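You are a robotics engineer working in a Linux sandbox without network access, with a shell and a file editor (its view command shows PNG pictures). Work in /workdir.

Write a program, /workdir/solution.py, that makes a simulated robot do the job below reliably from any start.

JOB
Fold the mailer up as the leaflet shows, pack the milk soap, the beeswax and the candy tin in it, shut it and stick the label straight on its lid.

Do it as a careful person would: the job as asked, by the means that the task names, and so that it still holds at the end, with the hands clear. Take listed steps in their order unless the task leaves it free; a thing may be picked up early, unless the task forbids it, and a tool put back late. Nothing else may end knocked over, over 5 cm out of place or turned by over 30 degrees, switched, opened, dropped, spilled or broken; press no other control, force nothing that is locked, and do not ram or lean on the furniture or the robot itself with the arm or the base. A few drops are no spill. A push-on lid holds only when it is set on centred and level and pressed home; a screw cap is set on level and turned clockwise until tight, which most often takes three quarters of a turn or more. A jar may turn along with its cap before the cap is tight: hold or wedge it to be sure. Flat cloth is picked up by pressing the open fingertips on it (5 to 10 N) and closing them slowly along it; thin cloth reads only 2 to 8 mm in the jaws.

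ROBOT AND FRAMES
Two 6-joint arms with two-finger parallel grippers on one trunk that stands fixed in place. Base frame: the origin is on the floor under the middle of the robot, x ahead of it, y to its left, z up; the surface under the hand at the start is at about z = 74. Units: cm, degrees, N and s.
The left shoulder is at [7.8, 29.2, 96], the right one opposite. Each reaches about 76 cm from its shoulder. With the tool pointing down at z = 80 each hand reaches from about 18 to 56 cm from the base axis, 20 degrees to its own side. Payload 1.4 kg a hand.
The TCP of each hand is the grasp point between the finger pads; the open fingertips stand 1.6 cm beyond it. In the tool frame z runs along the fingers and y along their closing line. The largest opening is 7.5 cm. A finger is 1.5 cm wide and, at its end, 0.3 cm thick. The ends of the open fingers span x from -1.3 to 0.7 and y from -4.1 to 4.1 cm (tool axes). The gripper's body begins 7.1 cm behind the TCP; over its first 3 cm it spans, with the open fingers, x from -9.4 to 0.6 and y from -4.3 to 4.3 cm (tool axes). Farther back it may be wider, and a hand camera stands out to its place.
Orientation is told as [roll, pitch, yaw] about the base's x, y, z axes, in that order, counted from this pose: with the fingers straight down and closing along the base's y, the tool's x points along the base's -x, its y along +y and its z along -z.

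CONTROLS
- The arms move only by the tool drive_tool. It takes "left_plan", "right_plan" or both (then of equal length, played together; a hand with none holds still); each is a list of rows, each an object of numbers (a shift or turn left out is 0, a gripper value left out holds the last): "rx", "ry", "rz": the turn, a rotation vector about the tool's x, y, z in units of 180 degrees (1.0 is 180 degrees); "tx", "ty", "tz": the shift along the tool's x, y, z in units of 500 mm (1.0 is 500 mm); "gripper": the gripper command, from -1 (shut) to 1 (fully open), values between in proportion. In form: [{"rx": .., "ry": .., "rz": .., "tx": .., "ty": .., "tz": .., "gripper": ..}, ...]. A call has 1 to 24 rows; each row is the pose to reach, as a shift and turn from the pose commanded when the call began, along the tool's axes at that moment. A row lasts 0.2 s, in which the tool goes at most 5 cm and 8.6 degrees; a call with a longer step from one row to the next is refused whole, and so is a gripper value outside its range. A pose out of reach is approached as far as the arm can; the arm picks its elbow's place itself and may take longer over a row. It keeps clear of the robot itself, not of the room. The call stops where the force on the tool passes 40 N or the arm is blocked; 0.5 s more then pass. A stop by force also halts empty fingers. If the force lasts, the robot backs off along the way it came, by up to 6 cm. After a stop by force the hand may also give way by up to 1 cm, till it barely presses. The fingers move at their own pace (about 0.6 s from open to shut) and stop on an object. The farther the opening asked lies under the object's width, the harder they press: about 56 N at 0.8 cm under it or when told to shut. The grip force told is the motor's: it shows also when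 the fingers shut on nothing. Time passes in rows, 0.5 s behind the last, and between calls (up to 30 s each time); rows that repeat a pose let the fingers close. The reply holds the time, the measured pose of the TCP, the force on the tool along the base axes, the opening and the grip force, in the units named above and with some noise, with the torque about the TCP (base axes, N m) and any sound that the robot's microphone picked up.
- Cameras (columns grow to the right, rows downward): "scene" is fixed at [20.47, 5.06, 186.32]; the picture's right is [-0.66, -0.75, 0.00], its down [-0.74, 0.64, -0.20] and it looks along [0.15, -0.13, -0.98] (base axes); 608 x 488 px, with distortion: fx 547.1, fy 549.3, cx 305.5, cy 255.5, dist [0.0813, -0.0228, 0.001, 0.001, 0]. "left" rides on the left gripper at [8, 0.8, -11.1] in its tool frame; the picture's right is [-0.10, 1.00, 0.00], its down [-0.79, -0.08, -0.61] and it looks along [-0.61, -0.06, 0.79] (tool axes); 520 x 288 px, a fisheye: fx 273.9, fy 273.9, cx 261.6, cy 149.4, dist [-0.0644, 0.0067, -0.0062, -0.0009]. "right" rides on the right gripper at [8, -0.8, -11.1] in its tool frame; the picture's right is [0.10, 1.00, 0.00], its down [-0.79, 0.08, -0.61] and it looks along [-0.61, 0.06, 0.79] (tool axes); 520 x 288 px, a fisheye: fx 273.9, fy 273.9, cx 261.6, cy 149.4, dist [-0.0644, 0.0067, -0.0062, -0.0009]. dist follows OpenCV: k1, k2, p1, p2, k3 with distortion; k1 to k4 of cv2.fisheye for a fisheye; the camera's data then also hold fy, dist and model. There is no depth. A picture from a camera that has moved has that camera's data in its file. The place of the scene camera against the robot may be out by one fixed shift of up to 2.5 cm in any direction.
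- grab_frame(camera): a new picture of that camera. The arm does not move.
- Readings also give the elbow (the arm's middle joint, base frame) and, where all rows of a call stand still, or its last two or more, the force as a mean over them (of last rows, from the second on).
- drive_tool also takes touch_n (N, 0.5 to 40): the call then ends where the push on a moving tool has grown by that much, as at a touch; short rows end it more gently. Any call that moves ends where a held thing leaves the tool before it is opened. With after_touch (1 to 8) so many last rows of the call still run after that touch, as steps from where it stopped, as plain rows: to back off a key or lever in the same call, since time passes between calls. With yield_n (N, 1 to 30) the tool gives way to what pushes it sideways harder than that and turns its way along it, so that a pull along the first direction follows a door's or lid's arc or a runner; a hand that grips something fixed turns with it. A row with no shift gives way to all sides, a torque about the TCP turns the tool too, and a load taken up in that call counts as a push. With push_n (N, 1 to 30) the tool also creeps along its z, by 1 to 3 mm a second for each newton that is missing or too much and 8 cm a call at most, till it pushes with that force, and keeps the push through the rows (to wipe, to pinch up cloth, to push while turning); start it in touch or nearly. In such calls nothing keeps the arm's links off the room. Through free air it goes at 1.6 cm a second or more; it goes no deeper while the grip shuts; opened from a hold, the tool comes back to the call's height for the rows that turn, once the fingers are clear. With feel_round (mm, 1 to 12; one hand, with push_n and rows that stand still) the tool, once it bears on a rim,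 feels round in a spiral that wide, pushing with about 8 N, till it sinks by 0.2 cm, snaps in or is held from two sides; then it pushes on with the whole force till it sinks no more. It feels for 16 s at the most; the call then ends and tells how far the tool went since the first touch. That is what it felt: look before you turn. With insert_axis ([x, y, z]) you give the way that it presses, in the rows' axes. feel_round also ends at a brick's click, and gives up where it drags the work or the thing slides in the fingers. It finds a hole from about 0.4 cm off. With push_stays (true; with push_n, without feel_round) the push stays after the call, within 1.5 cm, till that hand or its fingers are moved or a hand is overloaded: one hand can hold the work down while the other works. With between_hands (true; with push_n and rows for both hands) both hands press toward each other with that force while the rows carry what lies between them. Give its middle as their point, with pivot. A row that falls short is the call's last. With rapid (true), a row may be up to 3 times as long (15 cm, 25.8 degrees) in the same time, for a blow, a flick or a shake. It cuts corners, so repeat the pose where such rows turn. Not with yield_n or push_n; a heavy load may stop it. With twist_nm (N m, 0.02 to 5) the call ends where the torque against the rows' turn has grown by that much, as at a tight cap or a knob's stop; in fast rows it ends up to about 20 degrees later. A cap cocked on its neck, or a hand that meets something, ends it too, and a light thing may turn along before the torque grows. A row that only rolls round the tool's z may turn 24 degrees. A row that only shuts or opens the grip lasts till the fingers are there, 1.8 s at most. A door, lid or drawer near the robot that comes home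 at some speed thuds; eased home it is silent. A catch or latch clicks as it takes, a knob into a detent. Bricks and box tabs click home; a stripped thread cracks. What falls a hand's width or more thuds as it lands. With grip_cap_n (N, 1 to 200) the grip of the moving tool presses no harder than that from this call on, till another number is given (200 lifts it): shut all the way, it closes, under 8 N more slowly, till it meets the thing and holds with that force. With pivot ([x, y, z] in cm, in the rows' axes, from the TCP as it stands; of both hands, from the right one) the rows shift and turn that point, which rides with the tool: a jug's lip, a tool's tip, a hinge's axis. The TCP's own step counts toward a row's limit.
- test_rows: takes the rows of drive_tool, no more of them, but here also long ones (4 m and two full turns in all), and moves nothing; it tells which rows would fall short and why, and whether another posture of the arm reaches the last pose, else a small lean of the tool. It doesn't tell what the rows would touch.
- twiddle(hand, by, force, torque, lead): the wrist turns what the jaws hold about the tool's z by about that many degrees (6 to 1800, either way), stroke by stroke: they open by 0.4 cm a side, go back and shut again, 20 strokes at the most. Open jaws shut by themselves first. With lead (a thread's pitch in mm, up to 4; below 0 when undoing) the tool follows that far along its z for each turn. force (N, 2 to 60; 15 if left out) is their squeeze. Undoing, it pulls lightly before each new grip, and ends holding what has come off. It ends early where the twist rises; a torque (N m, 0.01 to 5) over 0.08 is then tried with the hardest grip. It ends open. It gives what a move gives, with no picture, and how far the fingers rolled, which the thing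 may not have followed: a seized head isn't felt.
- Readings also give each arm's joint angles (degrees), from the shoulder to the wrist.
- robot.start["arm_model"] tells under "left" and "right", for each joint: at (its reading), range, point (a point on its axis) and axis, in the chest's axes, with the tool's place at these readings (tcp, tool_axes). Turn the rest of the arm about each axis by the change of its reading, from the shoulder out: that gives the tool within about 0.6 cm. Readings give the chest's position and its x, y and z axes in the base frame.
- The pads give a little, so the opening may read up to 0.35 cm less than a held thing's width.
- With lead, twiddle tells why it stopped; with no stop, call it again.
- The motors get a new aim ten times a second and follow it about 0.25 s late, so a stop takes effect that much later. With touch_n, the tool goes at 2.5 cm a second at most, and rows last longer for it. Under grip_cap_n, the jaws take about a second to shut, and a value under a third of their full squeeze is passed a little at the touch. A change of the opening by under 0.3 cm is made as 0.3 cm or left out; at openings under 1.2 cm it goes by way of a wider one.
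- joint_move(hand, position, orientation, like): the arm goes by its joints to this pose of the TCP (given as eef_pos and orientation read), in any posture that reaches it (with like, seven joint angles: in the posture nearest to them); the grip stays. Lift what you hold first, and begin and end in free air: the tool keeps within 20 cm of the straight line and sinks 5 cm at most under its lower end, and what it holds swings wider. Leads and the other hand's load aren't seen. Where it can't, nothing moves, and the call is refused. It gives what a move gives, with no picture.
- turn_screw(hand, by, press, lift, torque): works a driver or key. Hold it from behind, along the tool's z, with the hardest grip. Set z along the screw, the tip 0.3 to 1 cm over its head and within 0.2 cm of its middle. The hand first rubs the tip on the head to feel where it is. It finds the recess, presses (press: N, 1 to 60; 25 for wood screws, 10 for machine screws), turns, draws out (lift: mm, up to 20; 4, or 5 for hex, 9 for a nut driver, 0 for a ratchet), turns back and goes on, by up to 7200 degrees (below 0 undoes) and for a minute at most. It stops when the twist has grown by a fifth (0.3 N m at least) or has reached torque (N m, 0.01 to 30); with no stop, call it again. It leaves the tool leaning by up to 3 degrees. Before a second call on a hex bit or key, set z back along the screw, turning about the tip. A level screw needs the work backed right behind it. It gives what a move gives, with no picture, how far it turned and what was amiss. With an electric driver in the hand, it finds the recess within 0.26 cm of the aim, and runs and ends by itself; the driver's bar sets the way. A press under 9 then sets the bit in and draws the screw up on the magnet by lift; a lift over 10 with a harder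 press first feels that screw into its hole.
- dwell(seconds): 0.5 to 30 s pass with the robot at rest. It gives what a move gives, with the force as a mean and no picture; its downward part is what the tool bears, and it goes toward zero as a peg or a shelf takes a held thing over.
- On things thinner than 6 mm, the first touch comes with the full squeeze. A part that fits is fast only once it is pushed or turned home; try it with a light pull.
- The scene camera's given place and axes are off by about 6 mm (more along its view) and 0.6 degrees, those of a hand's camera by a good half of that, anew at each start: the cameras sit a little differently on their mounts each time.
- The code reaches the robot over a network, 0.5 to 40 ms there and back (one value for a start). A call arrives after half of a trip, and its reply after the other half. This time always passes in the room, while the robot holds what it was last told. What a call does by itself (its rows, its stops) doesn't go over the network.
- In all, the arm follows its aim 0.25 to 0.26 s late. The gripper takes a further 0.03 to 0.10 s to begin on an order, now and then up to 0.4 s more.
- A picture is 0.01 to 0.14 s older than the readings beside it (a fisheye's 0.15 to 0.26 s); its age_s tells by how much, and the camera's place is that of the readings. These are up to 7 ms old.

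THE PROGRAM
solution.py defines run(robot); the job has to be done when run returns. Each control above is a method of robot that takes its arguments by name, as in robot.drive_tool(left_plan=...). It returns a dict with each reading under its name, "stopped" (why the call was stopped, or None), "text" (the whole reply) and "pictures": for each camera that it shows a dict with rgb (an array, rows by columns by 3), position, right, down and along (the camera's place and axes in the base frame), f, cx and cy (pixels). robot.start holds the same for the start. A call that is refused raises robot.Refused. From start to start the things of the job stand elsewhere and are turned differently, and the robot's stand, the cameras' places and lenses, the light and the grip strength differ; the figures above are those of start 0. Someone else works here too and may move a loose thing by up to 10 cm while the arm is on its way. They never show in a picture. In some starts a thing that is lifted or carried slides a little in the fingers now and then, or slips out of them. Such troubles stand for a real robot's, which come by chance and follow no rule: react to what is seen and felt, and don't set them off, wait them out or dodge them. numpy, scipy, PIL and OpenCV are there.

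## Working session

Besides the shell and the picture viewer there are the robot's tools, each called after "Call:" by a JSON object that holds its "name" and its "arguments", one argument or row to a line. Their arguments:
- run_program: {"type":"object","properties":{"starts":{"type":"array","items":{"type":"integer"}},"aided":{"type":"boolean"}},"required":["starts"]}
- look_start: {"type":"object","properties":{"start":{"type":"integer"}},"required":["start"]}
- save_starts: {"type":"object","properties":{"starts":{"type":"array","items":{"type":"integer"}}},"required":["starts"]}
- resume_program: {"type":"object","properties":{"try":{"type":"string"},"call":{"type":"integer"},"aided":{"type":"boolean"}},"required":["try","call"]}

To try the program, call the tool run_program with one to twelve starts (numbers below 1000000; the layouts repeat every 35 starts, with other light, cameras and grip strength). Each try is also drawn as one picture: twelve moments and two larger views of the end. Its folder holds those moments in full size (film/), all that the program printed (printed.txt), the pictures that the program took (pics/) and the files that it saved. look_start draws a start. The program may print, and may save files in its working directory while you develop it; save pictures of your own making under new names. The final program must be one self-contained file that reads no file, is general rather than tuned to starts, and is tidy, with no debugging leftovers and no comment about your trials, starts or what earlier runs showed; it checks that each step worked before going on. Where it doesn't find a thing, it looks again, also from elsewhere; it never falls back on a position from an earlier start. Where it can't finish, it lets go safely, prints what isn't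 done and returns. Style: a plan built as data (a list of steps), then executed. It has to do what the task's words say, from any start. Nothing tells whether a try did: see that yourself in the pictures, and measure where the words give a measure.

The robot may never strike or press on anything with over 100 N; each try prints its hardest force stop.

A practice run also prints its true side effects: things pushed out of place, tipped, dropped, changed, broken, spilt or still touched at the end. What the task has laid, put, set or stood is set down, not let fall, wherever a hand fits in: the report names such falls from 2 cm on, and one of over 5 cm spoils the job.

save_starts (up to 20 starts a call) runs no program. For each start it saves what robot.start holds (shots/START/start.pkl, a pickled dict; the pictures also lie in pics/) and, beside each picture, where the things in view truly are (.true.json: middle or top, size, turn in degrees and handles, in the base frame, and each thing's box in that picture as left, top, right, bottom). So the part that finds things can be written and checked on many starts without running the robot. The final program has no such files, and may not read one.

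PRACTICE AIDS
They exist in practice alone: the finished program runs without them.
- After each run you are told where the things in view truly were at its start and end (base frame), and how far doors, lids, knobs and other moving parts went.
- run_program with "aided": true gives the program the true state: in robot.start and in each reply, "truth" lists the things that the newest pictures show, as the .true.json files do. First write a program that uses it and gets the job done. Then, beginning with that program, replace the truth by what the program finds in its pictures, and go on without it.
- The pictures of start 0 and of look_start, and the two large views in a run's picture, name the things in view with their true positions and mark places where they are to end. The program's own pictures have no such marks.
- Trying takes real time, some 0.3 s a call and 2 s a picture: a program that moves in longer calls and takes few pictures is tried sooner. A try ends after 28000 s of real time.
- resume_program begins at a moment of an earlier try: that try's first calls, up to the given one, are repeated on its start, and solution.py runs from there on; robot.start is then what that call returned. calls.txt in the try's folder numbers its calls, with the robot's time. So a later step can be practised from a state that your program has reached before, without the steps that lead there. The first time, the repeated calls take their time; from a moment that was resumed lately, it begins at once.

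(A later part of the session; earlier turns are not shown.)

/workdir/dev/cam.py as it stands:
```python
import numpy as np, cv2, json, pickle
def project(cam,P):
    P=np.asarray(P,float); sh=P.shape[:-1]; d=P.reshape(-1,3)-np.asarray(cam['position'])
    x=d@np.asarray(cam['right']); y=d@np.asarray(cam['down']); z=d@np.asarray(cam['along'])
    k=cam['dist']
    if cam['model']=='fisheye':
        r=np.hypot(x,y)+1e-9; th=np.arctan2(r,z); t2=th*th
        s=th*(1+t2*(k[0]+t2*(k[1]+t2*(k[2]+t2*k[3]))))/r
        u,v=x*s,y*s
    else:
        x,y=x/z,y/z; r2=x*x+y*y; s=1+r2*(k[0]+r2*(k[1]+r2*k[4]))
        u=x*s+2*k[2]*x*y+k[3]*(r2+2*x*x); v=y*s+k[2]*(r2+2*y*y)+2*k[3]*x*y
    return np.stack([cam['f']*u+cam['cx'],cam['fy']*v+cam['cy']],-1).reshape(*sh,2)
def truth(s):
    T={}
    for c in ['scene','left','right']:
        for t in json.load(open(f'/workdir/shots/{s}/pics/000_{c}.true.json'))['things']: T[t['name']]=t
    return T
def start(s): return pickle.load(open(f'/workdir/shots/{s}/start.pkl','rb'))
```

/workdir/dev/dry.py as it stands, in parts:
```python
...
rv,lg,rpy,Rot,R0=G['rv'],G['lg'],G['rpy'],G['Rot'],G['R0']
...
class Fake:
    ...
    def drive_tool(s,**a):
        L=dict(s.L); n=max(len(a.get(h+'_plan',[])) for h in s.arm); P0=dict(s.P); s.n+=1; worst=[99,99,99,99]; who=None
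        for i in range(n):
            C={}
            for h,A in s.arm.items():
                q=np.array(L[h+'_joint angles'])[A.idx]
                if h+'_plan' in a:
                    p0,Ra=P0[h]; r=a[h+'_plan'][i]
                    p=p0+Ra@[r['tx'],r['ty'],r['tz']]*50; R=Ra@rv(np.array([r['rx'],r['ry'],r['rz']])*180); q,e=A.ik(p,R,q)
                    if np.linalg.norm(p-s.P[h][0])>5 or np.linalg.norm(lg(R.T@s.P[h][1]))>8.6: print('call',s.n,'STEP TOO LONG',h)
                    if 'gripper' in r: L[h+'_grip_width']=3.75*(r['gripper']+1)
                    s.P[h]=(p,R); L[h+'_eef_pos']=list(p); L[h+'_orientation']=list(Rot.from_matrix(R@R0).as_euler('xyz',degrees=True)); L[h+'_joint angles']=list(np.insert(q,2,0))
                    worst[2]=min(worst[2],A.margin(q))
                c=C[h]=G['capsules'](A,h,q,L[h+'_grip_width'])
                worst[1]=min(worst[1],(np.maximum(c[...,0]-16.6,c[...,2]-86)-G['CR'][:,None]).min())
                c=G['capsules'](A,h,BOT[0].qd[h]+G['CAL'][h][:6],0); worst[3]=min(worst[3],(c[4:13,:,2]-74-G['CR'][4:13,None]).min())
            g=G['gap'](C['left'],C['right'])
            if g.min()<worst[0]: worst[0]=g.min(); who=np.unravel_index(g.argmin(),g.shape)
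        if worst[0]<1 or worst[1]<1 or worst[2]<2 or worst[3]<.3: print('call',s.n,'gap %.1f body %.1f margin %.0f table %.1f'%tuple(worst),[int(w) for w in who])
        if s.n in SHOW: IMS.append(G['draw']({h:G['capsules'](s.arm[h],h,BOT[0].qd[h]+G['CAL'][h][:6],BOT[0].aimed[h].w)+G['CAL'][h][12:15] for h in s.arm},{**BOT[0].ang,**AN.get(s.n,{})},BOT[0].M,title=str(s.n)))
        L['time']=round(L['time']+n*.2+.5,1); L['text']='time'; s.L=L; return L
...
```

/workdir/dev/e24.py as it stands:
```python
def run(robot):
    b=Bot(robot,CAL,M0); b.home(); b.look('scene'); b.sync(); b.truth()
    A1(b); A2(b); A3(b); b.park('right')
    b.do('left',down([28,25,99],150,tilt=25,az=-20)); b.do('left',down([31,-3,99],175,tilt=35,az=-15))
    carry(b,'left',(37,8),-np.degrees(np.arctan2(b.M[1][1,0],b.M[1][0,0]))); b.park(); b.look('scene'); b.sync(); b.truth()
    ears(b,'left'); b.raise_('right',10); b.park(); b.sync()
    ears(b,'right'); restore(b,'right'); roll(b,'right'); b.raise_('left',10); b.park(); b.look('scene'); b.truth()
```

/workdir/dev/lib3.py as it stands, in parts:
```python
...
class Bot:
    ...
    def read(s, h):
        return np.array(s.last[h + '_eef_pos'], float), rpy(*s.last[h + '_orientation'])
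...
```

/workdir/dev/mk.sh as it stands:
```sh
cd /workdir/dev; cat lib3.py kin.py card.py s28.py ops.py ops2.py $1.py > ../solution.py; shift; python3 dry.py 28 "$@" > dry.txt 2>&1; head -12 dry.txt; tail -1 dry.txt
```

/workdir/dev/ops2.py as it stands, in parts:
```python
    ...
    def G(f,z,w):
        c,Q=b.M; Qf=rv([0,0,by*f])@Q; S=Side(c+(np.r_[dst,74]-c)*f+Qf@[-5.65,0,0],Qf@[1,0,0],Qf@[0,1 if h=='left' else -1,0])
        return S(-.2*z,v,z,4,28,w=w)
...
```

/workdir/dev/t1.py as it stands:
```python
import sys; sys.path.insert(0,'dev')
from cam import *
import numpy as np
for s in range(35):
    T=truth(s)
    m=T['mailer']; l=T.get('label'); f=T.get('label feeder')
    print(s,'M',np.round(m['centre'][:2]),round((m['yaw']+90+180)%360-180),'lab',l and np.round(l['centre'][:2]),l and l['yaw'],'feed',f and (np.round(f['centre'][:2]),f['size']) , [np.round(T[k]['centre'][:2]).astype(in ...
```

View /workdir/dev/leaf.png

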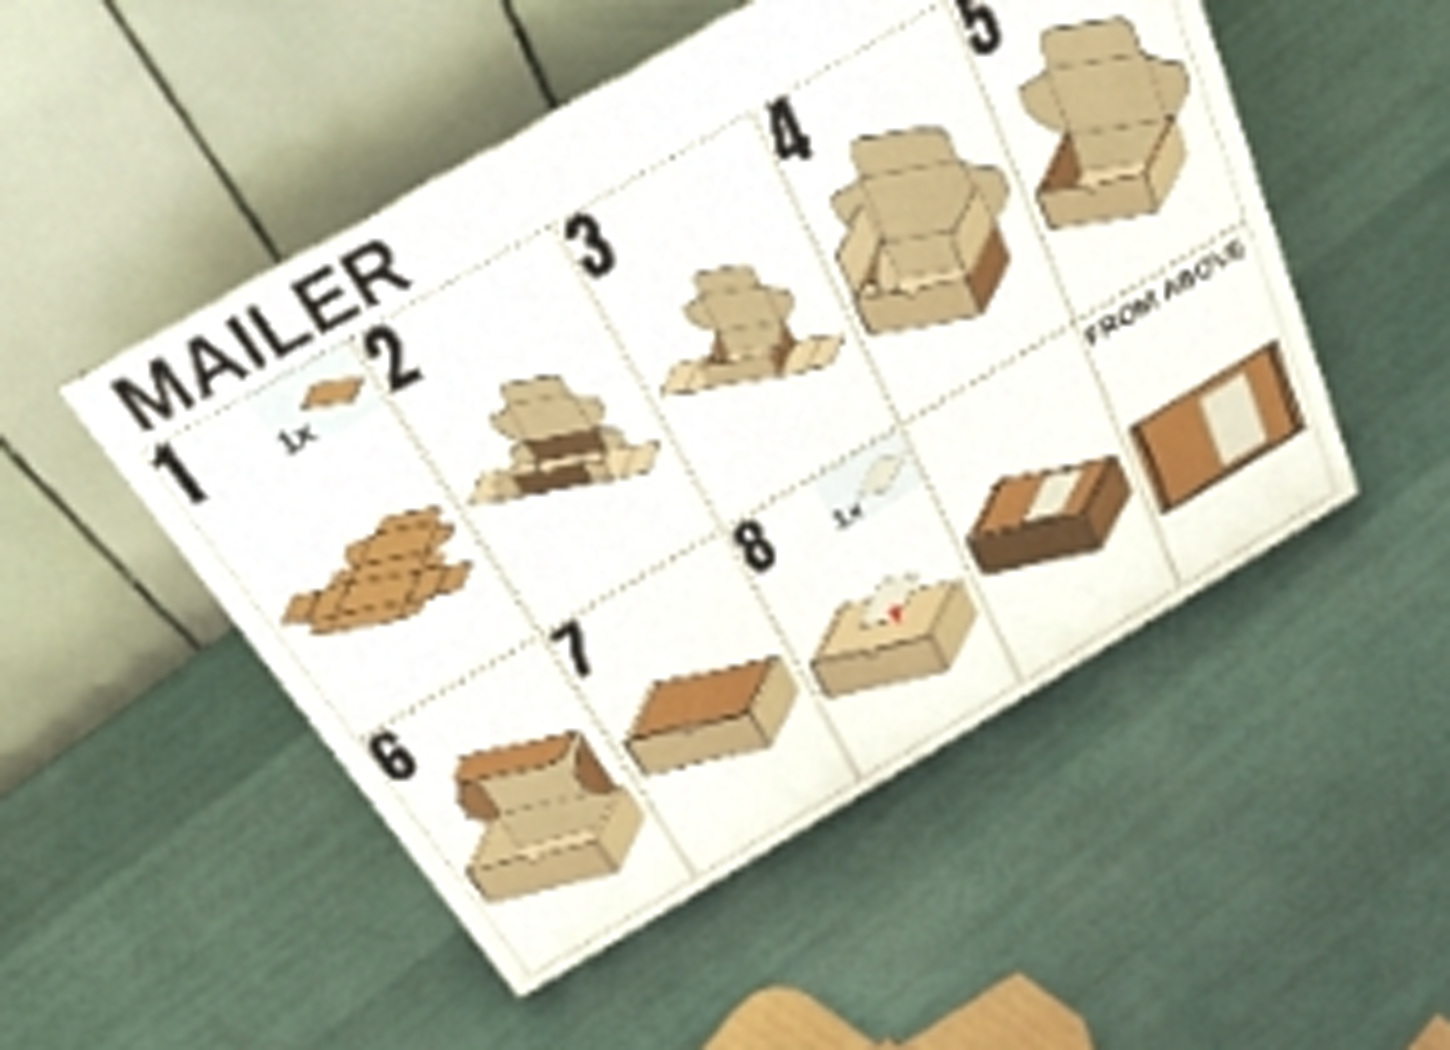

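```bash
cd /workdir; ls runs/032_start28 runs/032_start28/film runs/032_start28/pics; python3 dev/t1.py
```

```text
runs/032_start28:
calls.txt
film
film.png
pics
printed.txt
solution.py

runs/032_start28/film:
00_137s.png
01_141s.png
02_148s.png
03_160s.png
04_170s.png
05_181s.png
06_184s.png
07_194s.png
08_205s.png
09_228s.png
10_228s.png
11_228s.png

runs/032_start28/pics:
082_scene.json
082_scene.png
094_scene.json
094_scene.png
106_scene.json
106_scene.png
134_scene.json
134_scene.png
0 M [33.  0.] 13 lab [ 40. -45.] -114.0 feed None [[46, 26], [62, 18], [34, 39]]
1 M [25. -2.] 14 lab [ 39. -42.] -92.0 feed None [[49, 22], [30, 29], [56, 32]]
2 M [38.  9.] 0 lab [ 59. -28.] -94.0 feed None [[57, 48], [52, 34], [60, 29]]
3 M [45.  5.] -27 lab [ 43. -34.] -103.0 feed None [[46, 32], [64, 24], [49, 43]]
4 M [ 39. -11.] 122 lab [ 42. -41.] -87.0 feed None [[50, 21], [26, 29], [55, 39]]
5 M [32.  1.] -18 lab [ 47. -27.] -87.0 feed None [[27, 38], [37, 32], [38, 48]]
6 M [36. 12.] -13 lab [ 44. -33.] -91.0 feed None [[31, 32], [35, 44], [56, 28]]
7 M [ 33. -16.] 16 lab [ 57. -38.] -92.0 feed None [[27, 39], [45, 18], [49, 36]]
8 M [43.  5.] -11 lab [ 56. -36.] -79.0 feed None [[58, 34], [46, 36], [34, 31]]
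9 M [40. -9.] 142 lab [ 55. -42.] -125.0 feed None [[27, 27], [40, 38], [51, 30]]
10 M [39.  4.] 25 lab [ 46. -26.] -96.0 feed None [[36, 37], [40, 27], [48, 31]]
11 M [38. -0.] 65 lab [ 32. -34.] -91.0 feed (array([ 36., -34.]), [12.0, 11.8, 7.5]) [[51, 44], [41, 37], [65, 24]]
12 M [44.  7.] -35 lab [ 69. -28.] -91.0 feed None [[65, 49], [48, 55], [62, 37]]
13 M [38. 10.] -6 lab [ 49. -20.] -103.0 feed None [[29, 46], [69, 28], [54, 30]]
14 M [39. -8.] 58 lab [ 34. -43.] -72.0 feed (array([ 38., -42.]), [12.0, 11.8, 7.5]) [[41, 47], [46, 35], [50, 24]]
15 M [27. -1.] -13 lab [ 30. -33.] -90.0 feed None [[36, 35], [48, 21], [43, 49]]
16 M [46. 21.] -17 lab [ 63. -23.] -111.0 feed None [[41, 55], [76, 36], [77, 22]]
17 M [30.  7.] 4 lab [ 37. -37.] -59.0 feed None [[41, 41], [48, 49], [46, 33]]
18 M [42. -0.] 122 lab [ 34. -36.] -123.0 feed (array([ 38., -38.]), [12.0, 11.8, 7.5]) [[40, 38], [52, 23], [26, 44]]
19 M [50. -1.] -127 lab [ 47. -38.] -78.0 feed (array([ 51., -37.]), [12.0, 11.8, 7.5]) [[51, 30], [38, 44], [50, 53]]
20 M [40.  5.] -10 lab [ 49. -23.] -52.0 feed None [[44, 39], [64, 44], [58, 24]]
21 M [47. -4.] 7 lab [ 62. -30.] -122.0 feed None [[48, 34], [50, 25], [61, 26]]
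22 M [53.  2.] -170 lab [ 38. -33.] -66.0 feed (array([ 42., -31.]), [12.0, 11.8, 7.5]) [[38, 46], [38, 27], [56, 42]]
23 M [35.  4.] -19 lab [ 56. -35.] -60.0 feed None [[37, 42], [54, 45], [58, 24]]
24 M [42. -6.] -30 lab [ 68. -50.] -63.0 feed None [[42, 24], [64, 6], [58, 31]]
25 M [28.  2.] -14 lab [ 48. -45.] -64.0 feed None [[57, 26], [46, 21], [30, 34]]
26 M [45.  2.] -10 lab [ 51. -34.] -83.0 feed None [[60, 26], [65, 44], [74, 20]]
27 M [36.  7.] 28 lab [ 44. -36.] -56.0 feed (array([ 47., -34.]), [12.0, 11.8, 7.5]) [[40, 27], [64, 35], [41, 44]]
28 M [39. -1.] -9 lab [ 56. -31.] -74.0 feed (array([ 59., -30.]), [12.0, 11.8, 7.5]) [[42, 25], [57, 22], [59, 37]]
29 M [ 41. -16.] -12 lab [ 65. -43.] -109.0 feed None [[45, 18], [64, 27], [34, 4]]
30 M [ 47. -13.] 32 lab [ 67. -46.] -88.0 feed None [[39, 34], [61, 26], [39, 17]]
31 M [44. -6.] 18 lab [ 56. -51.] -66.0 feed None [[59, 18], [56, 29], [68, 19]]
32 M [44.  5.] -22 lab [ 45. -38.] -84.0 feed None [[54, 36], [66, 26], [39, 28]]
33 M [27.  7.] 4 lab [ 46. -30.] -103.0 feed None [[54, 32], [47, 57], [25, 41]]
34 M [37. 10.] -3 lab [ 59. -19.] -105.0 feed None [[52, 33], [42, 42], [31, 37]]
```

View /workdir/runs/032_start28/film.png

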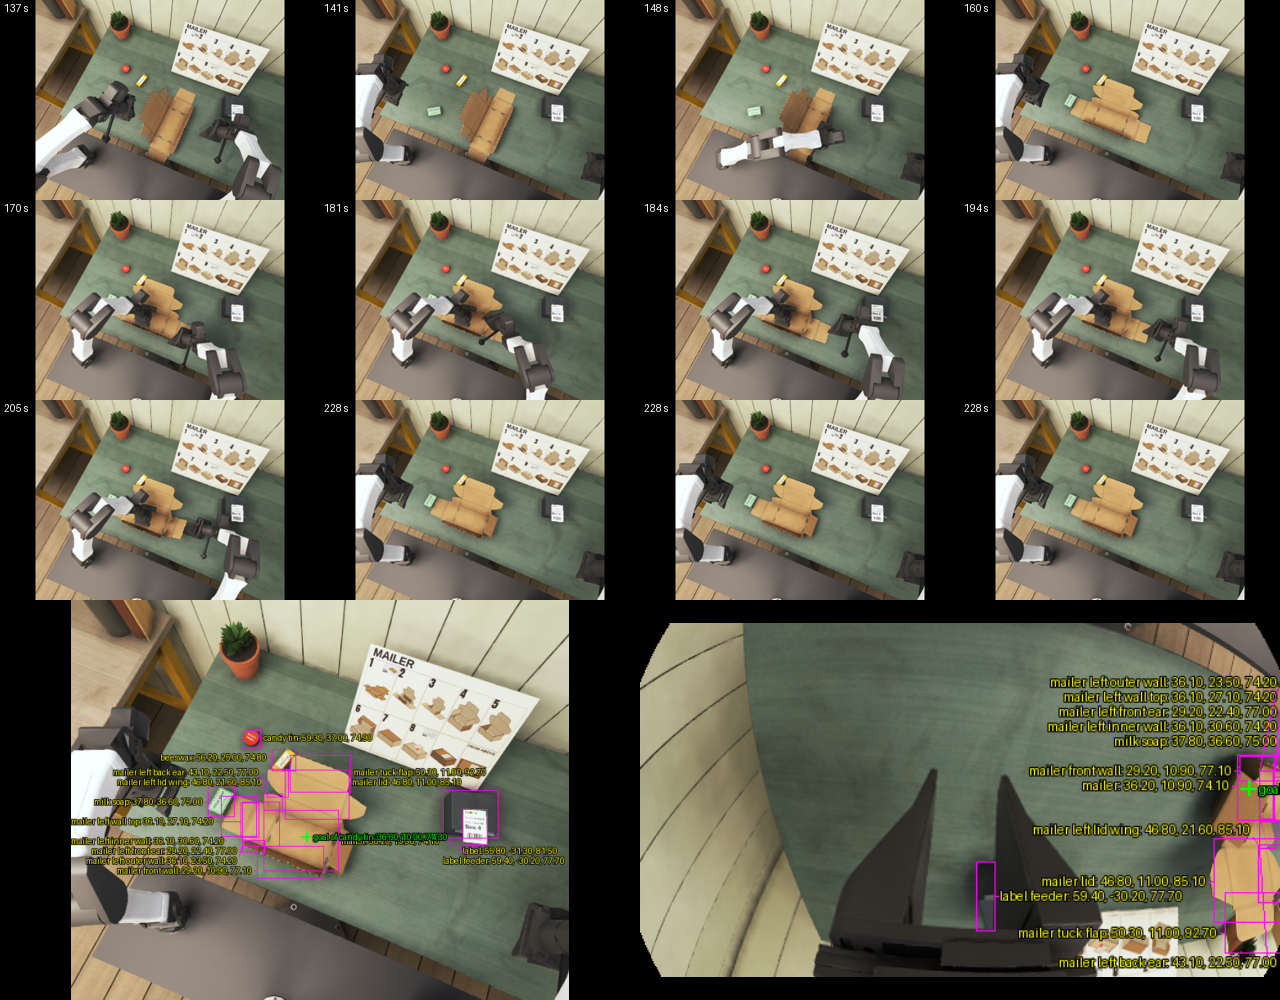

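```bash
cd /workdir; cat runs/032_start28/printed.txt | cut -c1-220; cat runs/033_start28/printed.txt | cut -c1-220
```

```text
| M [37.9, -1.2, 74.1] 86.0 t0 back 67 front 77
pinch l at [-6.1  3.   3.5] err [ 0.3 -0.  -0.3] F [1. 0. 1.] w 0.22 | M [37.8, -1.3, 74.2] 87.0 t0 back 66 front 85
carried l at [14.8  8.5  3.8] err [ 0.2  0.1 -0. ] F [0. 1. 1.] w 0.22 | M [36.2, 11.0, 74.3] 0.0 t2 back 66 front 84
| M [36.2, 11.0, 74.1] 0.0 t0 back 67 front 77
ear r at [-3.  -6.7  3.3] err [-0.4  0.4  0.3] F [-0. -3.  2.] w 0.0 | M [36.2, 11.1, 74.1] 0.0 t0 back 67 feR 126 front 70
| M [36.2, 11.1, 74.1] 0.0 t0 back 67 feR 66 front 70
ear r at [ 3.2 -6.3  4.3] err [0.6 0.7 1.3] F [-2. -1.  1.] w 0.0 | M [36.2, 11.1, 74.1] 0.0 t0 back 68 beR 126 feR 66 front 70
| M [36.2, 11.1, 74.1] 0.0 t0 back 68 beR 66 feR 66 front 70
walk 1.2 r at [  0.7 -21.1   2.4] err [-0.   1.5  1.1] F [1. 1. 2.] w 3.84 | M [36.2, 11.1, 74.1] 0.0 t0 back 68 beR 66 feR 66 front 70 inR 5 outR 10 topR 6
in r at [ -0.1 -21.6   1.1] err [-0.1 -0.3 -0.1] F [-3. -0.  1.] w 3.84 | M [36.2, 11.1, 74.1] 0.0 t0 back 68 beR 66 feR 66 front 70 inR 3 outR 5 topR 4
wall 100 r at [-0.1 -7.6 10.7] err [-0.1  0.3  0.2] F [-3. -3.  1.] w 4.51 | M [36.2, 11.1, 74.1] 0.0 t0 back 66 beR 94 feR 94 front 68 inR 8 outR 92 topR 9
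| M [36.2, 11.1, 74.1] 0.0 t0 back 66 beR 66 feR 66 front 68 outR 44
| M [36.2, 11.1, 74.1] 0.0 t0 back 66 beR 66 feR 66 front 68 outR 44
wall 90 r at [-0.3 -9.5 10.8] err [-0.3  0.2  0.2] F [-2. -2.  2.] w 2.97 | M [36.2, 11.1, 74.1] 0.0 t0 back 66 beR 88 feR 88 front 67 inR 3 outR 87 topR 4
roll 25 r at [-0.2 -7.2 10.8] err [-0.2  0.1 -0. ] F [-2. -2.  2.] w 7.42 | M [36.2, 11.1, 74.1] 0.0 t0 back 66 beR 97 feR 97 front 67 inR 10 outR 93 topR 12
roll 45 r at [-0.2 -5.7 10. ] err [-0.2  0.2  0.2] F [-1. -2.  2.] w 7.42 | M [36.2, 11.1, 74.1] 0.0 t0 back 66 beR 105 feR 106 front 68 inR 13 outR 96 topR 22
roll 70 r at [-0.1 -4.5  8.2] err [-0.1  0.2  0.1] F [-2. -1.  2.] w 7.42 | M [36.2, 11.1, 74.1] 0.0 t0 back 66 beR 107 feR 108 front 67 inR 16 outR 96 topR 50
roll 90 r at [-0.1 -4.4  6.4] err [-0.1 -0.  -0.2] F [-2. -1.  3.] w 7.42 | M [36.2, 11.1, 74.1] 0.0 t0 back 66 beR 105 feR 106 front 67 inR 38 outR 94 topR 57
roll 115 r at [-0.  -5.   4.9] err [-0.  -0.2  0.3] F [-2. -1.  4.] w 6.27 | M [36.2, 11.1, 74.1] 0.0 t0 back 65 beR 100 feR 100 front 66 inR 73 outR 92 topR 46
roll 135 r at [ 0.1 -5.3  4.3] err [0.1 0.4 0.9] F [-2. -1.  4.] w 4.82 | M [36.2, 11.1, 74.1] 0.0 t0 back 65 beR 92 feR 92 front 66 inR 87 outR 90 topR 43
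roll 155 r at [ 0.1 -6.1  3.8] err [0.1 0.8 1.4] F [-1. -1.  8.] w 3.42 | M [36.2, 11.1, 74.1] 0.0 t0 back 65 beR 89 feR 89 front 66 inR 106 outR 89 topR 34
roll 180 r at [ 0.1 -7.7  3.7] err [0.1 1.3 1.7] F [-4. -6.  5.] w 3.19 | M [36.2, 11.1, 74.1] 0.0 t0 back 65 beR 89 feR 89 front 66 inR 110 outR 89 topR 32
  >> ['stopped in row 3 (right hand): the held thing left the tool; the commanded pose is now the measured one']
| M [36.2, 10.9, 74.1] 0.0 t0 back 65 beR 69 feR 69 front 66 inR 61 outR 51 topR 27
| M [36.2, 10.9, 74.1] 0.0 t0 back 65 beR 69 feR 69 front 66 inR 61 outR 51 topR 27
| M [37.9, -1.2, 74.2] 85.0 t0 front 65
131 r at [-1.9  2.8  4.3] err [ 0.7 -0.2  0.1] F [-3.  2.  3.] w 0.0 | M [37.9, -1.2, 74.1] 85.0 t0 front 132
| M [37.9, -1.2, 74.1] 85.0 t0 front 133
   rest| M [37.9, -1.2, 74.1] 85.0 t0 front 79
131 r at [-1.9  2.8  4.6] err [ 0.7 -0.2  0.4] F [-1.  1.  2.] w 0.0 | M [37.9, -1.2, 74.1] 85.0 t0 front 130
| M [37.9, -1.2, 74.1] 85.0 t0 front 131
   rest| M [37.9, -1.2, 74.1] 85.0 t0 front 79
131 r at [-1.8  2.8  4.6] err [ 0.9 -0.2  0.4] F [-2.  1.  3.] w 0.0 | M [37.9, -1.2, 74.1] 85.0 t0 front 132
| M [38.0, -1.2, 74.1] 85.0 t0 front 133
| M [38.0, -1.3, 74.1] 85.0 t0 front 133
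   rest| M [38.0, -1.3, 74.1] 85.0 t0 front 79
| M [38.0, -1.3, 74.1] 86.0 t0 front 79
| M [38.0, -1.3, 74.1] 86.0 t0 front 79
```

```bash
cd /workdir/dev; python3 - <<'E'
s=open('dry.py').read()
s=s.replace("worst=[99,99,99,99]","worst=[99,99,99,99,99]")
s=s.replace("            g=G['gap']","                P=(c[:,:1]+(c[:,1:]-c[:,:1])*np.linspace(0,1,9)[:,None]+G['CAL'][h][12:15]-[59.4,-30.2,77.7])@rv([0,0,-74]); worst[4]=min(worst[4],(np.linalg.norm(np.maximum(abs(P)-[6,6,3.8],0),axis=-1)-G['CR'][:,None]).min())\n            g=G['gap']")
s=s.replace("or worst[3]<.3:","or worst[3]<.3 or worst[4]<1.5:").replace("table %.1f'%","table %.1f feeder %.1f'%")
open('dry.py','w').write(s)
E
for d in "37,8" "39,8" "39,10" "40,11"; do sed -i "s/carry(b,'left',([0-9.,]*)/carry(b,'left',($d)/" e24.py; echo == $d; MD=37.9,-1.2,85 sh mk.sh e24; done
```

```text
== 37,8
call 36 gap 0.5 body 9.7 margin 30 table 7.6 feeder 13.0 [6, 13]
call 37 gap 0.8 body 10.5 margin 18 table 7.6 feeder 13.0 [6, 13]
call 58 gap 11.8 body -2.0 margin 33 table 4.6 feeder 20.5 [13, 15]
call 70 gap 11.3 body -0.6 margin 34 table 4.3 feeder 19.0 [15, 13]
dry ok, unreachable rows 0 time 232.2 calls 100
dry ok, unreachable rows 0 time 232.2 calls 100
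== 39,8
call 36 gap 0.5 body 9.7 margin 30 table 7.6 feeder 13.0 [6, 13]
call 37 gap 0.8 body 10.5 margin 18 table 7.6 feeder 13.0 [6, 13]
call 58 gap 11.7 body 0.0 margin 33 table 4.5 feeder 19.3 [13, 15]
call 87 gap 17.2 body 12.9 margin 29 table 3.3 feeder 1.4 [2, 13]
dry ok, unreachable rows 0 time 232.4 calls 100
dry ok, unreachable rows 0 time 232.4 calls 100
== 39,10
call 36 gap 0.5 body 9.7 margin 30 table 7.6 feeder 13.0 [6, 13]
call 37 gap 0.8 body 10.5 margin 18 table 7.6 feeder 13.0 [6, 13]
call 58 gap 11.9 body 0.1 margin 28 table 4.5 feeder 21.0 [13, 15]
dry ok, unreachable rows 0 time 232.4 calls 100
dry ok, unreachable rows 0 time 232.4 calls 100
== 40,11
call 36 gap 0.5 body 9.7 margin 30 table 7.6 feeder 13.0 [6, 13]
call 37 gap 0.8 body 10.5 margin 18 table 7.6 feeder 13.0 [6, 13]
call 54 UNREACHABLE left 0.9 [-14.01  71.71  35.89  86.06  44.33 -20.25]
call 54 gap 14.3 body 12.7 margin 0 table 4.5 feeder 21.3 [13, 2]
call 98 gap 6.4 body 13.6 margin 0 table 4.3 feeder 26.6 [2, 13]
dry ok, unreachable rows 1 time 232.4 calls 100
dry ok, unreachable rows 1 time 232.4 calls 100
```

```bash
cd /workdir/dev; sed -i "s/carry(b,'left',([0-9.,]*)/carry(b,'left',(39.3,9.5)/" e24.py; MD=37.9,-1.2,85 sh mk.sh e24
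```

```text
call 36 gap 0.5 body 9.7 margin 30 table 7.6 feeder 13.0 [6, 13]
call 37 gap 0.8 body 10.5 margin 18 table 7.6 feeder 13.0 [6, 13]
call 58 gap 11.8 body 0.3 margin 29 table 4.5 feeder 20.4 [13, 15]
call 87 gap 17.0 body 13.1 margin 29 table 3.3 feeder 1.5 [2, 13]
dry ok, unreachable rows 0 time 232.4 calls 100
dry ok, unreachable rows 0 time 232.4 calls 100
```

Call:
{"name": "resume_program", "arguments": {
  "try": "025_start28",
  "call": 7,
  "aided": true
}}

```text
start 28: the program ran to its end; ended at 172 s after 64 calls; force stops 0; side effects: order box is still touched; order box front is still touched; picture: runs/034_start28/film.png
truly, at the start (base frame, cm): mailer middle [38.9, -1.3, 74.1], turned -99.0 degrees; milk soap middle [42.3, 24.6, 75.0], turned -20.0 degrees; mailer inside top [39.3, -1.3, 74.3], turned -99.0 degrees; beeswax middle [56.7, 21.8, 74.8], turned -180.0 degrees; candy tin middle [59.3, 37.0, 74.9], turned -98.0 degrees; label middle [55.8, -31.3, 81.5], turned -74.0 degrees; mailer right inner wall middle [35.9, -20.8, 74.1], turned to 0.0 degrees (shut 90.0, open 0.0); mailer right wall top middle [36.5, -17.3, 74.1], turned to 0.0 degrees (shut 90.0, open 0.0); mailer right outer wall middle [37.0, -13.7, 74.1], turned to -0.0 degrees (shut 90.0, open 0.0); label feeder middle [59.4, -30.2, 77.7], turned -74.0 degrees; mailer right front ear middle [28.5, -11.3, 74.1], turned to -0.0 degrees (shut 90.0, open 0.0); mailer right back ear middle [45.8, -14.0, 74.1], turned to 0.0 degrees (shut 90.0, open 0.0)
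truly, at the end (base frame, cm): mailer middle [41.7, 11.6, 74.2], turned -49.0 degrees; milk soap middle [33.6, 32.8, 75.0], turned -44.0 degrees; mailer inside top [42.0, 11.8, 74.3], turned -49.0 degrees; beeswax middle [56.2, 25.0, 74.8], turned 166.0 degrees; candy tin middle [59.3, 37.0, 74.9], turned -98.0 degrees; label middle [55.8, -31.3, 81.5], turned -74.0 degrees; mailer left outer wall middle [33.4, 21.1, 74.2], turned to 0.0 degrees (shut 90.0, open 0.0); mailer left wall top middle [31.1, 23.8, 74.2], turned to 0.0 degrees (shut 90.0, open 0.0); mailer front wall middle [36.5, 7.0, 77.1], turned to 67.0 degrees (shut 90.0, open 0.0); mailer left back ear middle [39.3, 21.7, 78.1], turned to 85.5 degrees (shut 90.0, open 0.0); mailer left front ear middle [28.9, 15.7, 77.0], turned to -0.7 degrees (shut 90.0, open 0.0); mailer left inner wall middle [28.7, 26.5, 74.2], turned to 0.0 degrees (shut 90.0, open 0.0); mailer right front ear middle [44.0, -1.6, 77.0], turned to -0.7 degrees (shut 90.0, open 0.0); mailer right outer wall middle [49.9, 2.1, 74.2], turned to 0.0 degrees (shut 90.0, open 0.0); mailer back wall middle [47.0, 16.2, 77.1], turned to 63.2 degrees (shut 90.0, open 0.0); mailer right back ear middle [54.6, 7.5, 76.9], turned to -0.9 degrees (shut 90.0, open 0.0)
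truly, parts that move: mailer right inner wall turns from 90 (shut) to 0 (open) degrees: 0 at the start, 0 to 0 on the way, 0 at the end; mailer right wall top turns from 90 (shut) to 0 (open) degrees: 0 at the start, 0 to 0.1 on the way, 0.1 at the end; mailer right outer wall turns from 90 (shut) to 0 (open) degrees: -0 at the start, -0 to 0.2 on the way, 0 at the end; mailer right front ear turns from 90 (shut) to 0 (open) degrees: -0 at the start, -11.3 to 0.3 on the way, -0.7 at the end; mailer right back ear turns from 90 (shut) to 0 (open) degrees: 0 at the start, -13.1 to 0 on the way, -0.9 at the end; mailer left back ear turns from 90 (shut) to 0 (open) degrees: 0 at the start, -13.1 to 152.1 on the way, 85.5 at the end; mailer left wall top turns from 90 (shut) to 0 (open) degrees: 0.1 at the start, 0 to 0.1 on the way, 0 at the end; mailer left outer wall turns from 90 (shut) to 0 (open) degrees: 0 at the start, 0 to 0.5 on the way, 0 at the end
M [38.2, -3.6, 74.1] 87.0 t0 back 140 beL -6 beR -6 front 23
| M [38.1, -4.2, 74.1] 87.0 t0 back 82 beL -6 front 23
| M [38.1, -4.2, 74.1] 87.0 t0 back 68 front 23
wall 130 r at [-3.   0.1  4.2] err [-0.4  0.1 -0.2] F [-6.  2.  4.] w 0.0 | M [38.4, -3.1, 74.1] 90.0 t0 back 70 feL -6 feR -6 front 138
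wall 160 r at [ 0.3 -0.3  3. ] err [ 1.2 -0.3  0.7] F [-2.  1. 11.] w 0.0 | M [39.1, 1.2, 74.1] 84.0 t0 back 70 feL -8 feR -8 front 140
| M [39.1, 1.3, 74.1] 84.0 t0 back 70 front 84
pinch l at [-6.4  3.   3.5] err [ 0.   0.  -0.3] F [-0.  1.  0.] w 0.0 | M [39.1, 1.3, 74.1] 84.0 t0 back 70 front 84
carried l at [13.   6.4  3.9] err [-0.2  0.2  0.1] F [-0.  1.  2.] w 0.0 | M [41.5, 12.1, 74.1] 42.0 t0 back 69 front 98
| M [42.6, 12.5, 74.1] 44.0 t0 back 70 front 84
UNREACHABLE right 1.0 [ 36.63  76.79   9.06  83.23  58.41 -83.9 ]
UNREACHABLE right 2.2 [ 38.    77.8    9.06  83.23  57.49 -88.97]
UNREACHABLE right 3.3 [ 39.29  78.92   9.06  83.23  56.73 -94.06]
UNREACHABLE right 3.1 [ 39.32  81.98   9.06  83.23  56.76 -94.22]
UNREACHABLE right 3.2 [ 39.34  85.04   9.06  83.23  56.79 -94.34]
UNREACHABLE right 3.5 [ 39.36  88.09   9.06  83.23  56.81 -94.41]
  >> ['stopped in row 1 (right hand): the arm was blocked; the commanded pose is now the measured one']
UNREACHABLE right 0.5 [ 39.4   80.98  23.5   75.16  56.84 -94.58]
UNREACHABLE right 0.9 [ 39.39  78.97  27.98  72.88  56.83 -94.65]
UNREACHABLE right 1.1 [ 39.38  79.17  27.98  72.26  56.83 -94.63]
UNREACHABLE right 1.5 [ 39.38  79.36  27.98  71.88  56.83 -94.61]
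UNREACHABLE right 1.8 [ 39.37  79.54  27.98  71.62  56.82 -94.59]
UNREACHABLE right 2.2 [ 39.37  79.72  27.98  71.43  56.82 -94.57]
UNREACHABLE right 2.6 [ 39.37  79.9   27.98  71.29  56.82 -94.54]
UNREACHABLE right 2.6 [ 39.37  79.9   27.98  71.29  56.82 -94.54]
UNREACHABLE right 2.6 [ 39.37  79.9   27.98  71.29  56.82 -94.54]
UNREACHABLE right 2.6 [ 39.37  79.9   27.98  71.29  56.82 -94.54]
UNREACHABLE right 2.6 [ 39.37  79.9   27.98  71.29  56.82 -94.54]
UNREACHABLE right 2.6 [ 39.37  79.9   27.98  71.29  56.82 -94.54]
ear l at [4.3 4.7 4.1] err [ 0.9 -0.8  1.1] F [-1.  1.  0.] w 0.0 | M [41.7, 11.6, 74.1] 41.0 t0 back 63 beL 152 front 67
| M [41.7, 11.6, 74.2] 41.0 t0 back 63 beL 86 front 67
UNREACHABLE left 1.0 [ -4.22   0.95 175.12 -36.49  61.48  60.1 ]
UNREACHABLE left 1.8 [ -4.66 -16.99 175.12 -17.06  58.12  55.27]
UNREACHABLE left 1.1 [ -4.74 -34.41 175.12   3.91  55.16  50.44]
UNREACHABLE left 6.1 [  1.6  -12.87 175.12 -27.05  58.87  56.57]
```

```bash
cd /workdir; head -22 runs/034_start28/printed.txt | cut -c1-220
```

```text
| M [37.9, -1.2, 74.2] 85.0 t0 
walk 0.8 r at [-10.9   2.3   1.7] err [ 1.  -0.   0.4] F [-3.  0.  1.] w 3.84 | M [37.9, -1.1, 74.9] 85.0 t8 back 8 front 3
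in r at [-10.9   3.2   0.8] err [-0.3  0.2 -0.4] F [-2.  2.  1.] w 3.84 | M [37.9, -1.1, 74.7] 85.0 t5 back 5 front 3
wall 58 r at [-8.4  3.4  4.2] err [0.2 0.4 0.2] F [-4.  1. -3.] w 3.86 | M [37.9, -1.2, 74.1] 85.0 t0 front 55
| M [37.9, -1.2, 74.2] 85.0 t0 front 23
walk 0.5 l at [28.2 -0.5  1.5] err [-0.6  0.2  0.2] F [ 4. -3. -1.] w 3.72 | M [37.9, -1.2, 74.1] 85.0 t0 back 3 front 23 lid 3
in l at [27.7  0.2  1.1] err [ 0.2  0.2 -0.1] F [-2.  3.  0.] w 3.7 | M [37.9, -1.2, 74.1] 85.0 t0 back 3 front 23 lid 3
tuck l at [-4.6  0.1 18. ] err [-0.2  0.1 -0.1] F [ 3.  3. -0.] w 4.54 | M [37.9, -1.2, 74.1] 85.0 t0 back 112 front 23 lid 9 tuck 3
| M [37.9, -1.2, 74.1] 85.0 t0 back 50 front 23
wall 132 l at [1.7 0.3 4.2] err [-0.7  0.3 -0.2] F [2. 2. 2.] w 0.0 | M [37.9, -1.2, 74.1] 85.0 t0 back 133 front 23
wall 160 l at [-0.5 -0.1  3.1] err [-1.3 -0.1  0.7] F [ 3.  2. 11.] w 0.0 | M [38.2, -3.6, 74.1] 87.0 t0 back 140 beL -6 beR -6 front 23
| M [38.1, -4.2, 74.1] 87.0 t0 back 82 beL -6 front 23
| M [38.1, -4.2, 74.1] 87.0 t0 back 68 front 23
wall 130 r at [-3.   0.1  4.2] err [-0.4  0.1 -0.2] F [-6.  2.  4.] w 0.0 | M [38.4, -3.1, 74.1] 90.0 t0 back 70 feL -6 feR -6 front 138
wall 160 r at [ 0.3 -0.3  3. ] err [ 1.2 -0.3  0.7] F [-2.  1. 11.] w 0.0 | M [39.1, 1.2, 74.1] 84.0 t0 back 70 feL -8 feR -8 front 140
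| M [39.1, 1.3, 74.1] 84.0 t0 back 70 front 84
pinch l at [-6.4  3.   3.5] err [ 0.   0.  -0.3] F [-0.  1.  0.] w 0.0 | M [39.1, 1.3, 74.1] 84.0 t0 back 70 front 84
carried l at [13.   6.4  3.9] err [-0.2  0.2  0.1] F [-0.  1.  2.] w 0.0 | M [41.5, 12.1, 74.1] 42.0 t0 back 69 front 98
| M [42.6, 12.5, 74.1] 44.0 t0 back 70 front 84
UNREACHABLE right 1.0 [ 36.63  76.79   9.06  83.23  58.41 -83.9 ]
UNREACHABLE right 2.2 [ 38.    77.8    9.06  83.23  57.49 -88.97]
UNREACHABLE right 3.3 [ 39.29  78.92   9.06  83.23  56.73 -94.06]
```

View /workdir/runs/034_start28/film.png

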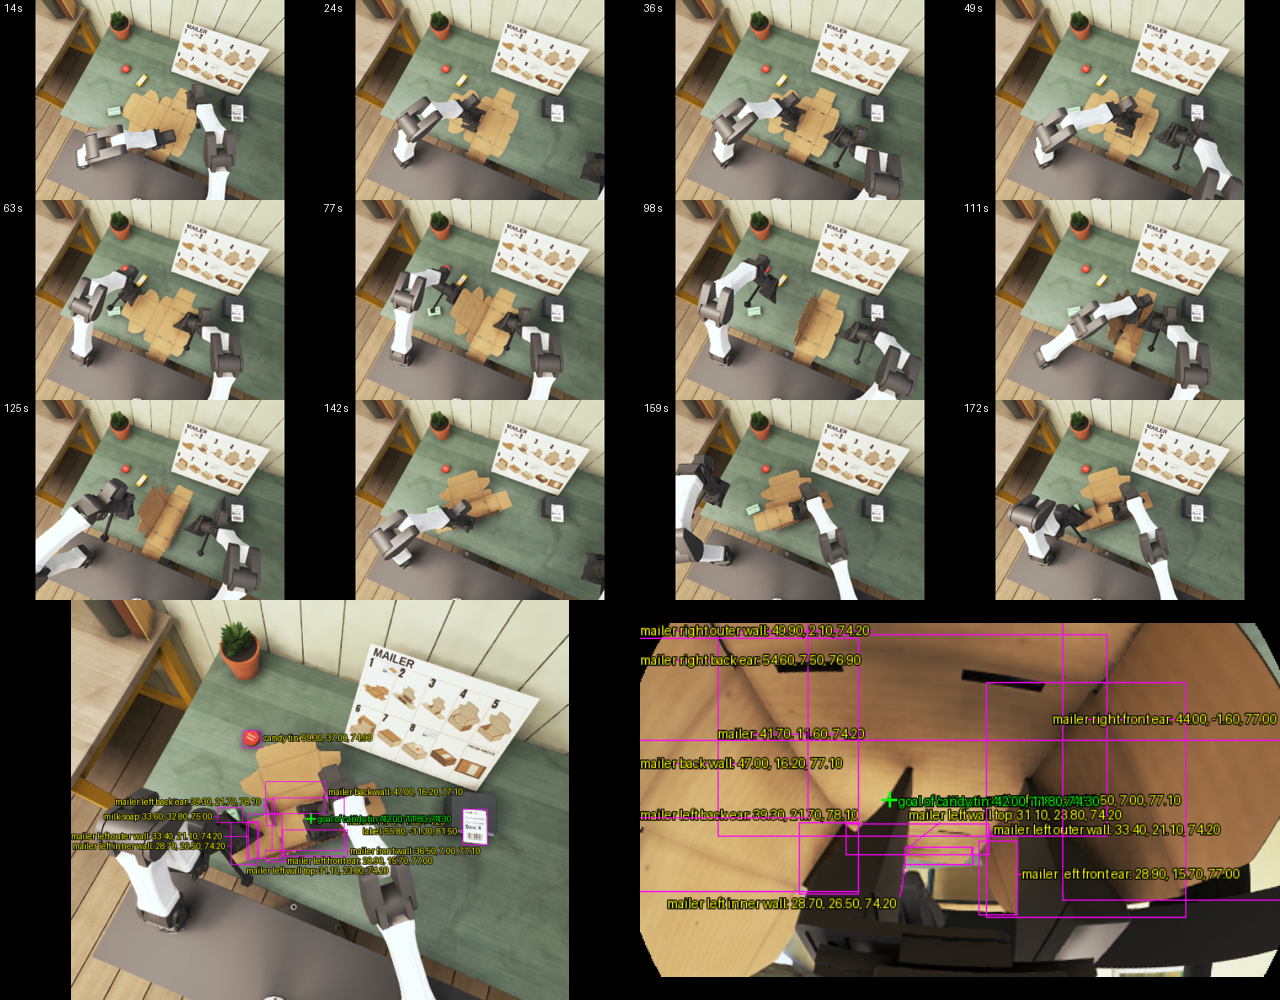

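```bash
cd /workdir; cat runs/029_start28/printed.txt | cut -c1-200; sed -n '/^def run/,$p' runs/029_start28/solution.py;  cat runs/030_start28/printed.txt | cut -c1-200
```

```text
| M [37.9, -1.2, 74.2] 85.0 t0 front 65
128 r at [-2.2  2.9  4.5] err [ 0.7 -0.1  0.1] F [-3.  2.  3.] w 0.0 | M [37.9, -1.2, 74.1] 85.0 t0 front 129
   rest| M [37.9, -1.2, 74.1] 85.0 t0 front 69
128 r at [-2.1  2.8  4.8] err [ 0.7 -0.2  0.4] F [-2.  2.  1.] w 0.0 | M [37.9, -1.2, 74.1] 85.0 t0 front 128
   rest| M [37.9, -1.2, 74.1] 85.0 t0 front 71
128 r at [-1.9  2.8  4.7] err [ 1.  -0.2  0.4] F [-2.  1.  3.] w 0.0 | M [37.9, -1.2, 74.1] 85.0 t0 front 130
   rest| M [37.9, -1.2, 74.1] 85.0 t0 front 76
150 r at [-1.1  2.5  3.8] err [ 0.3 -0.5  0.8] F [-5.  3.  8.] w 0.0 | M [37.9, -1.2, 74.1] 85.0 t0 feL -13 feR -13 front 141
   rest| M [37.9, -1.2, 74.1] 85.0 t0 front 80
165 r at [-0.8  2.7  3.2] err [-0.  -0.3  1.5] F [-7.  2. 13.] w 0.0 | M [37.9, -1.2, 74.1] 85.0 t0 feL -28 feR -28 front 148
   rest| M [37.9, -1.2, 74.1] 85.0 t0 feL -12 feR -12 front 84
178 r at [-0.4  2.7  2.3] err [ 0.1 -0.3  1.8] F [-7.  1. 13.] w 0.0 | M [37.9, -1.2, 74.1] 85.0 t0 feL -61 feR -61 front 157
   rest| M [37.9, -1.2, 74.1] 85.0 t0 feL -34 feR -34 front 88
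178 r at [-0.4  2.8  2. ] err [ 0.1 -0.2  1.4] F [-6.  2. 14.] w 0.0 | M [37.9, -1.2, 74.1] 85.0 t0 feL -75 feR -75 front 160
   rest| M [37.9, -1.2, 74.1] 85.0 t0 feL -44 feR -44 front 96
| M [38.0, -1.2, 74.1] 85.0 t0 feL -44 feR -44 front 96
def run(robot):
    b=Bot(robot,CAL,M0); b.home(); b.look('scene'); b.sync(); b.truth()
    S=b.side(-5.65,0,1,0); H=b.side(0,0,-1,0); v=3
    hold(b,'left',H,-4.5,v,48,20,2,w=0,spin=0)
    def P(a,f=0,r=5.2):
        c,s=cs(a); return S(-r*c-.5*s,v,r*s-.4*c,np.interp(a,[60,90,180],[50,40,30]),F=[f*s,0,f*c])
    def fold(a,wait=0):
        b.do('right',*[P(x,5) for x in np.linspace(70,a,6)],step=1.5,hold=2); b.show('right',a)
        if wait: b.last=robot.dwell(seconds=wait)
        b.do('right',*[P(x) for x in np.linspace(a,50,6)],step=2,hold=3); print('   rest',end=''); b.truth()
    b.do('right',S(-6,v,10,50)); b.do('right',P(45))
    fold(128); fold(128); fold(128,15); fold(150); fold(165); fold(178); fold(178,10)
    b.raise_('right',8); b.raise_('left',10); b.park(); b.look('scene'); b.truth()
| M [37.9, -1.2, 74.2] 85.0 t0 
walk 0.7 r at [-11.    2.3   1.6] err [ 0.9 -0.   0.3] F [-3.  0.  1.] w 3.84 | M [37.9, -1.1, 74.9] 85.0 t8 back 7 front 2
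in r at [-10.8   3.2   0.8] err [-0.2  0.2 -0.4] F [1. 3. 1.] w 3.84 | M [37.9, -1.1, 74.7] 85.0 t5 back 5 front 2
wall 58 r at [-8.4  3.4  4.2] err [0.2 0.4 0.1] F [-4.  0. -3.] w 3.86 | M [37.9, -1.2, 74.1] 85.0 t0 front 54
| M [37.9, -1.2, 74.1] 85.0 t0 front 24
walk 1.2 l at [27.5 -0.3  1.7] err [-1.3  0.4  0.4] F [ 4. -2.  1.] w 3.7 | M [37.9, -1.2, 74.1] 86.0 t0 back 5 front 24 lid 4
in l at [27.5  0.2  1.1] err [ 0.   0.2 -0.1] F [-1.  1.  1.] w 3.7 | M [37.9, -1.2, 74.1] 86.0 t0 back 4 front 24 lid 4
tuck l at [-1.2  0.2 19.5] err [-0.1  0.2 -0. ] F [ 3.  3. -1.] w 4.54 | M [37.9, -1.2, 74.1] 86.0 t0 back 102 front 24 lid 10 tuck 3
| M [37.9, -1.2, 74.1] 86.0 t0 back 44 front 24
| M [37.9, -1.2, 74.1] 86.0 t0 back 34 front 24
wall 136 l at [-1.8  0.   7.4] err [-0.6  0.   0. ] F [2. 2. 1.] w 0.0 | M [37.9, -1.2, 74.1] 86.0 t0 back 134 front 24 lid 3
| M [37.9, -1.2, 74.1] 86.0 t0 back 77 front 24
| M [37.9, -1.2, 74.1] 86.0 t0 back 77 front 24
| M [37.9, -1.2, 74.1] 86.0 t0 back 67 front 24
wall 130 r at [-2.2 -0.   4.2] err [ 0.5 -0.  -0.2] F [-2.  0.  3.] w 0.0 | M [37.9, -1.2, 74.1] 86.0 t0 back 67 front 130
| M [37.9, -1.2, 74.1] 86.0 t0 back 67 front 77
| M [37.9, -1.2, 74.1] 86.0 t0 back 67 front 77
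| M [37.9, -1.2, 74.1] 86.0 t0 back 67 front 77
```

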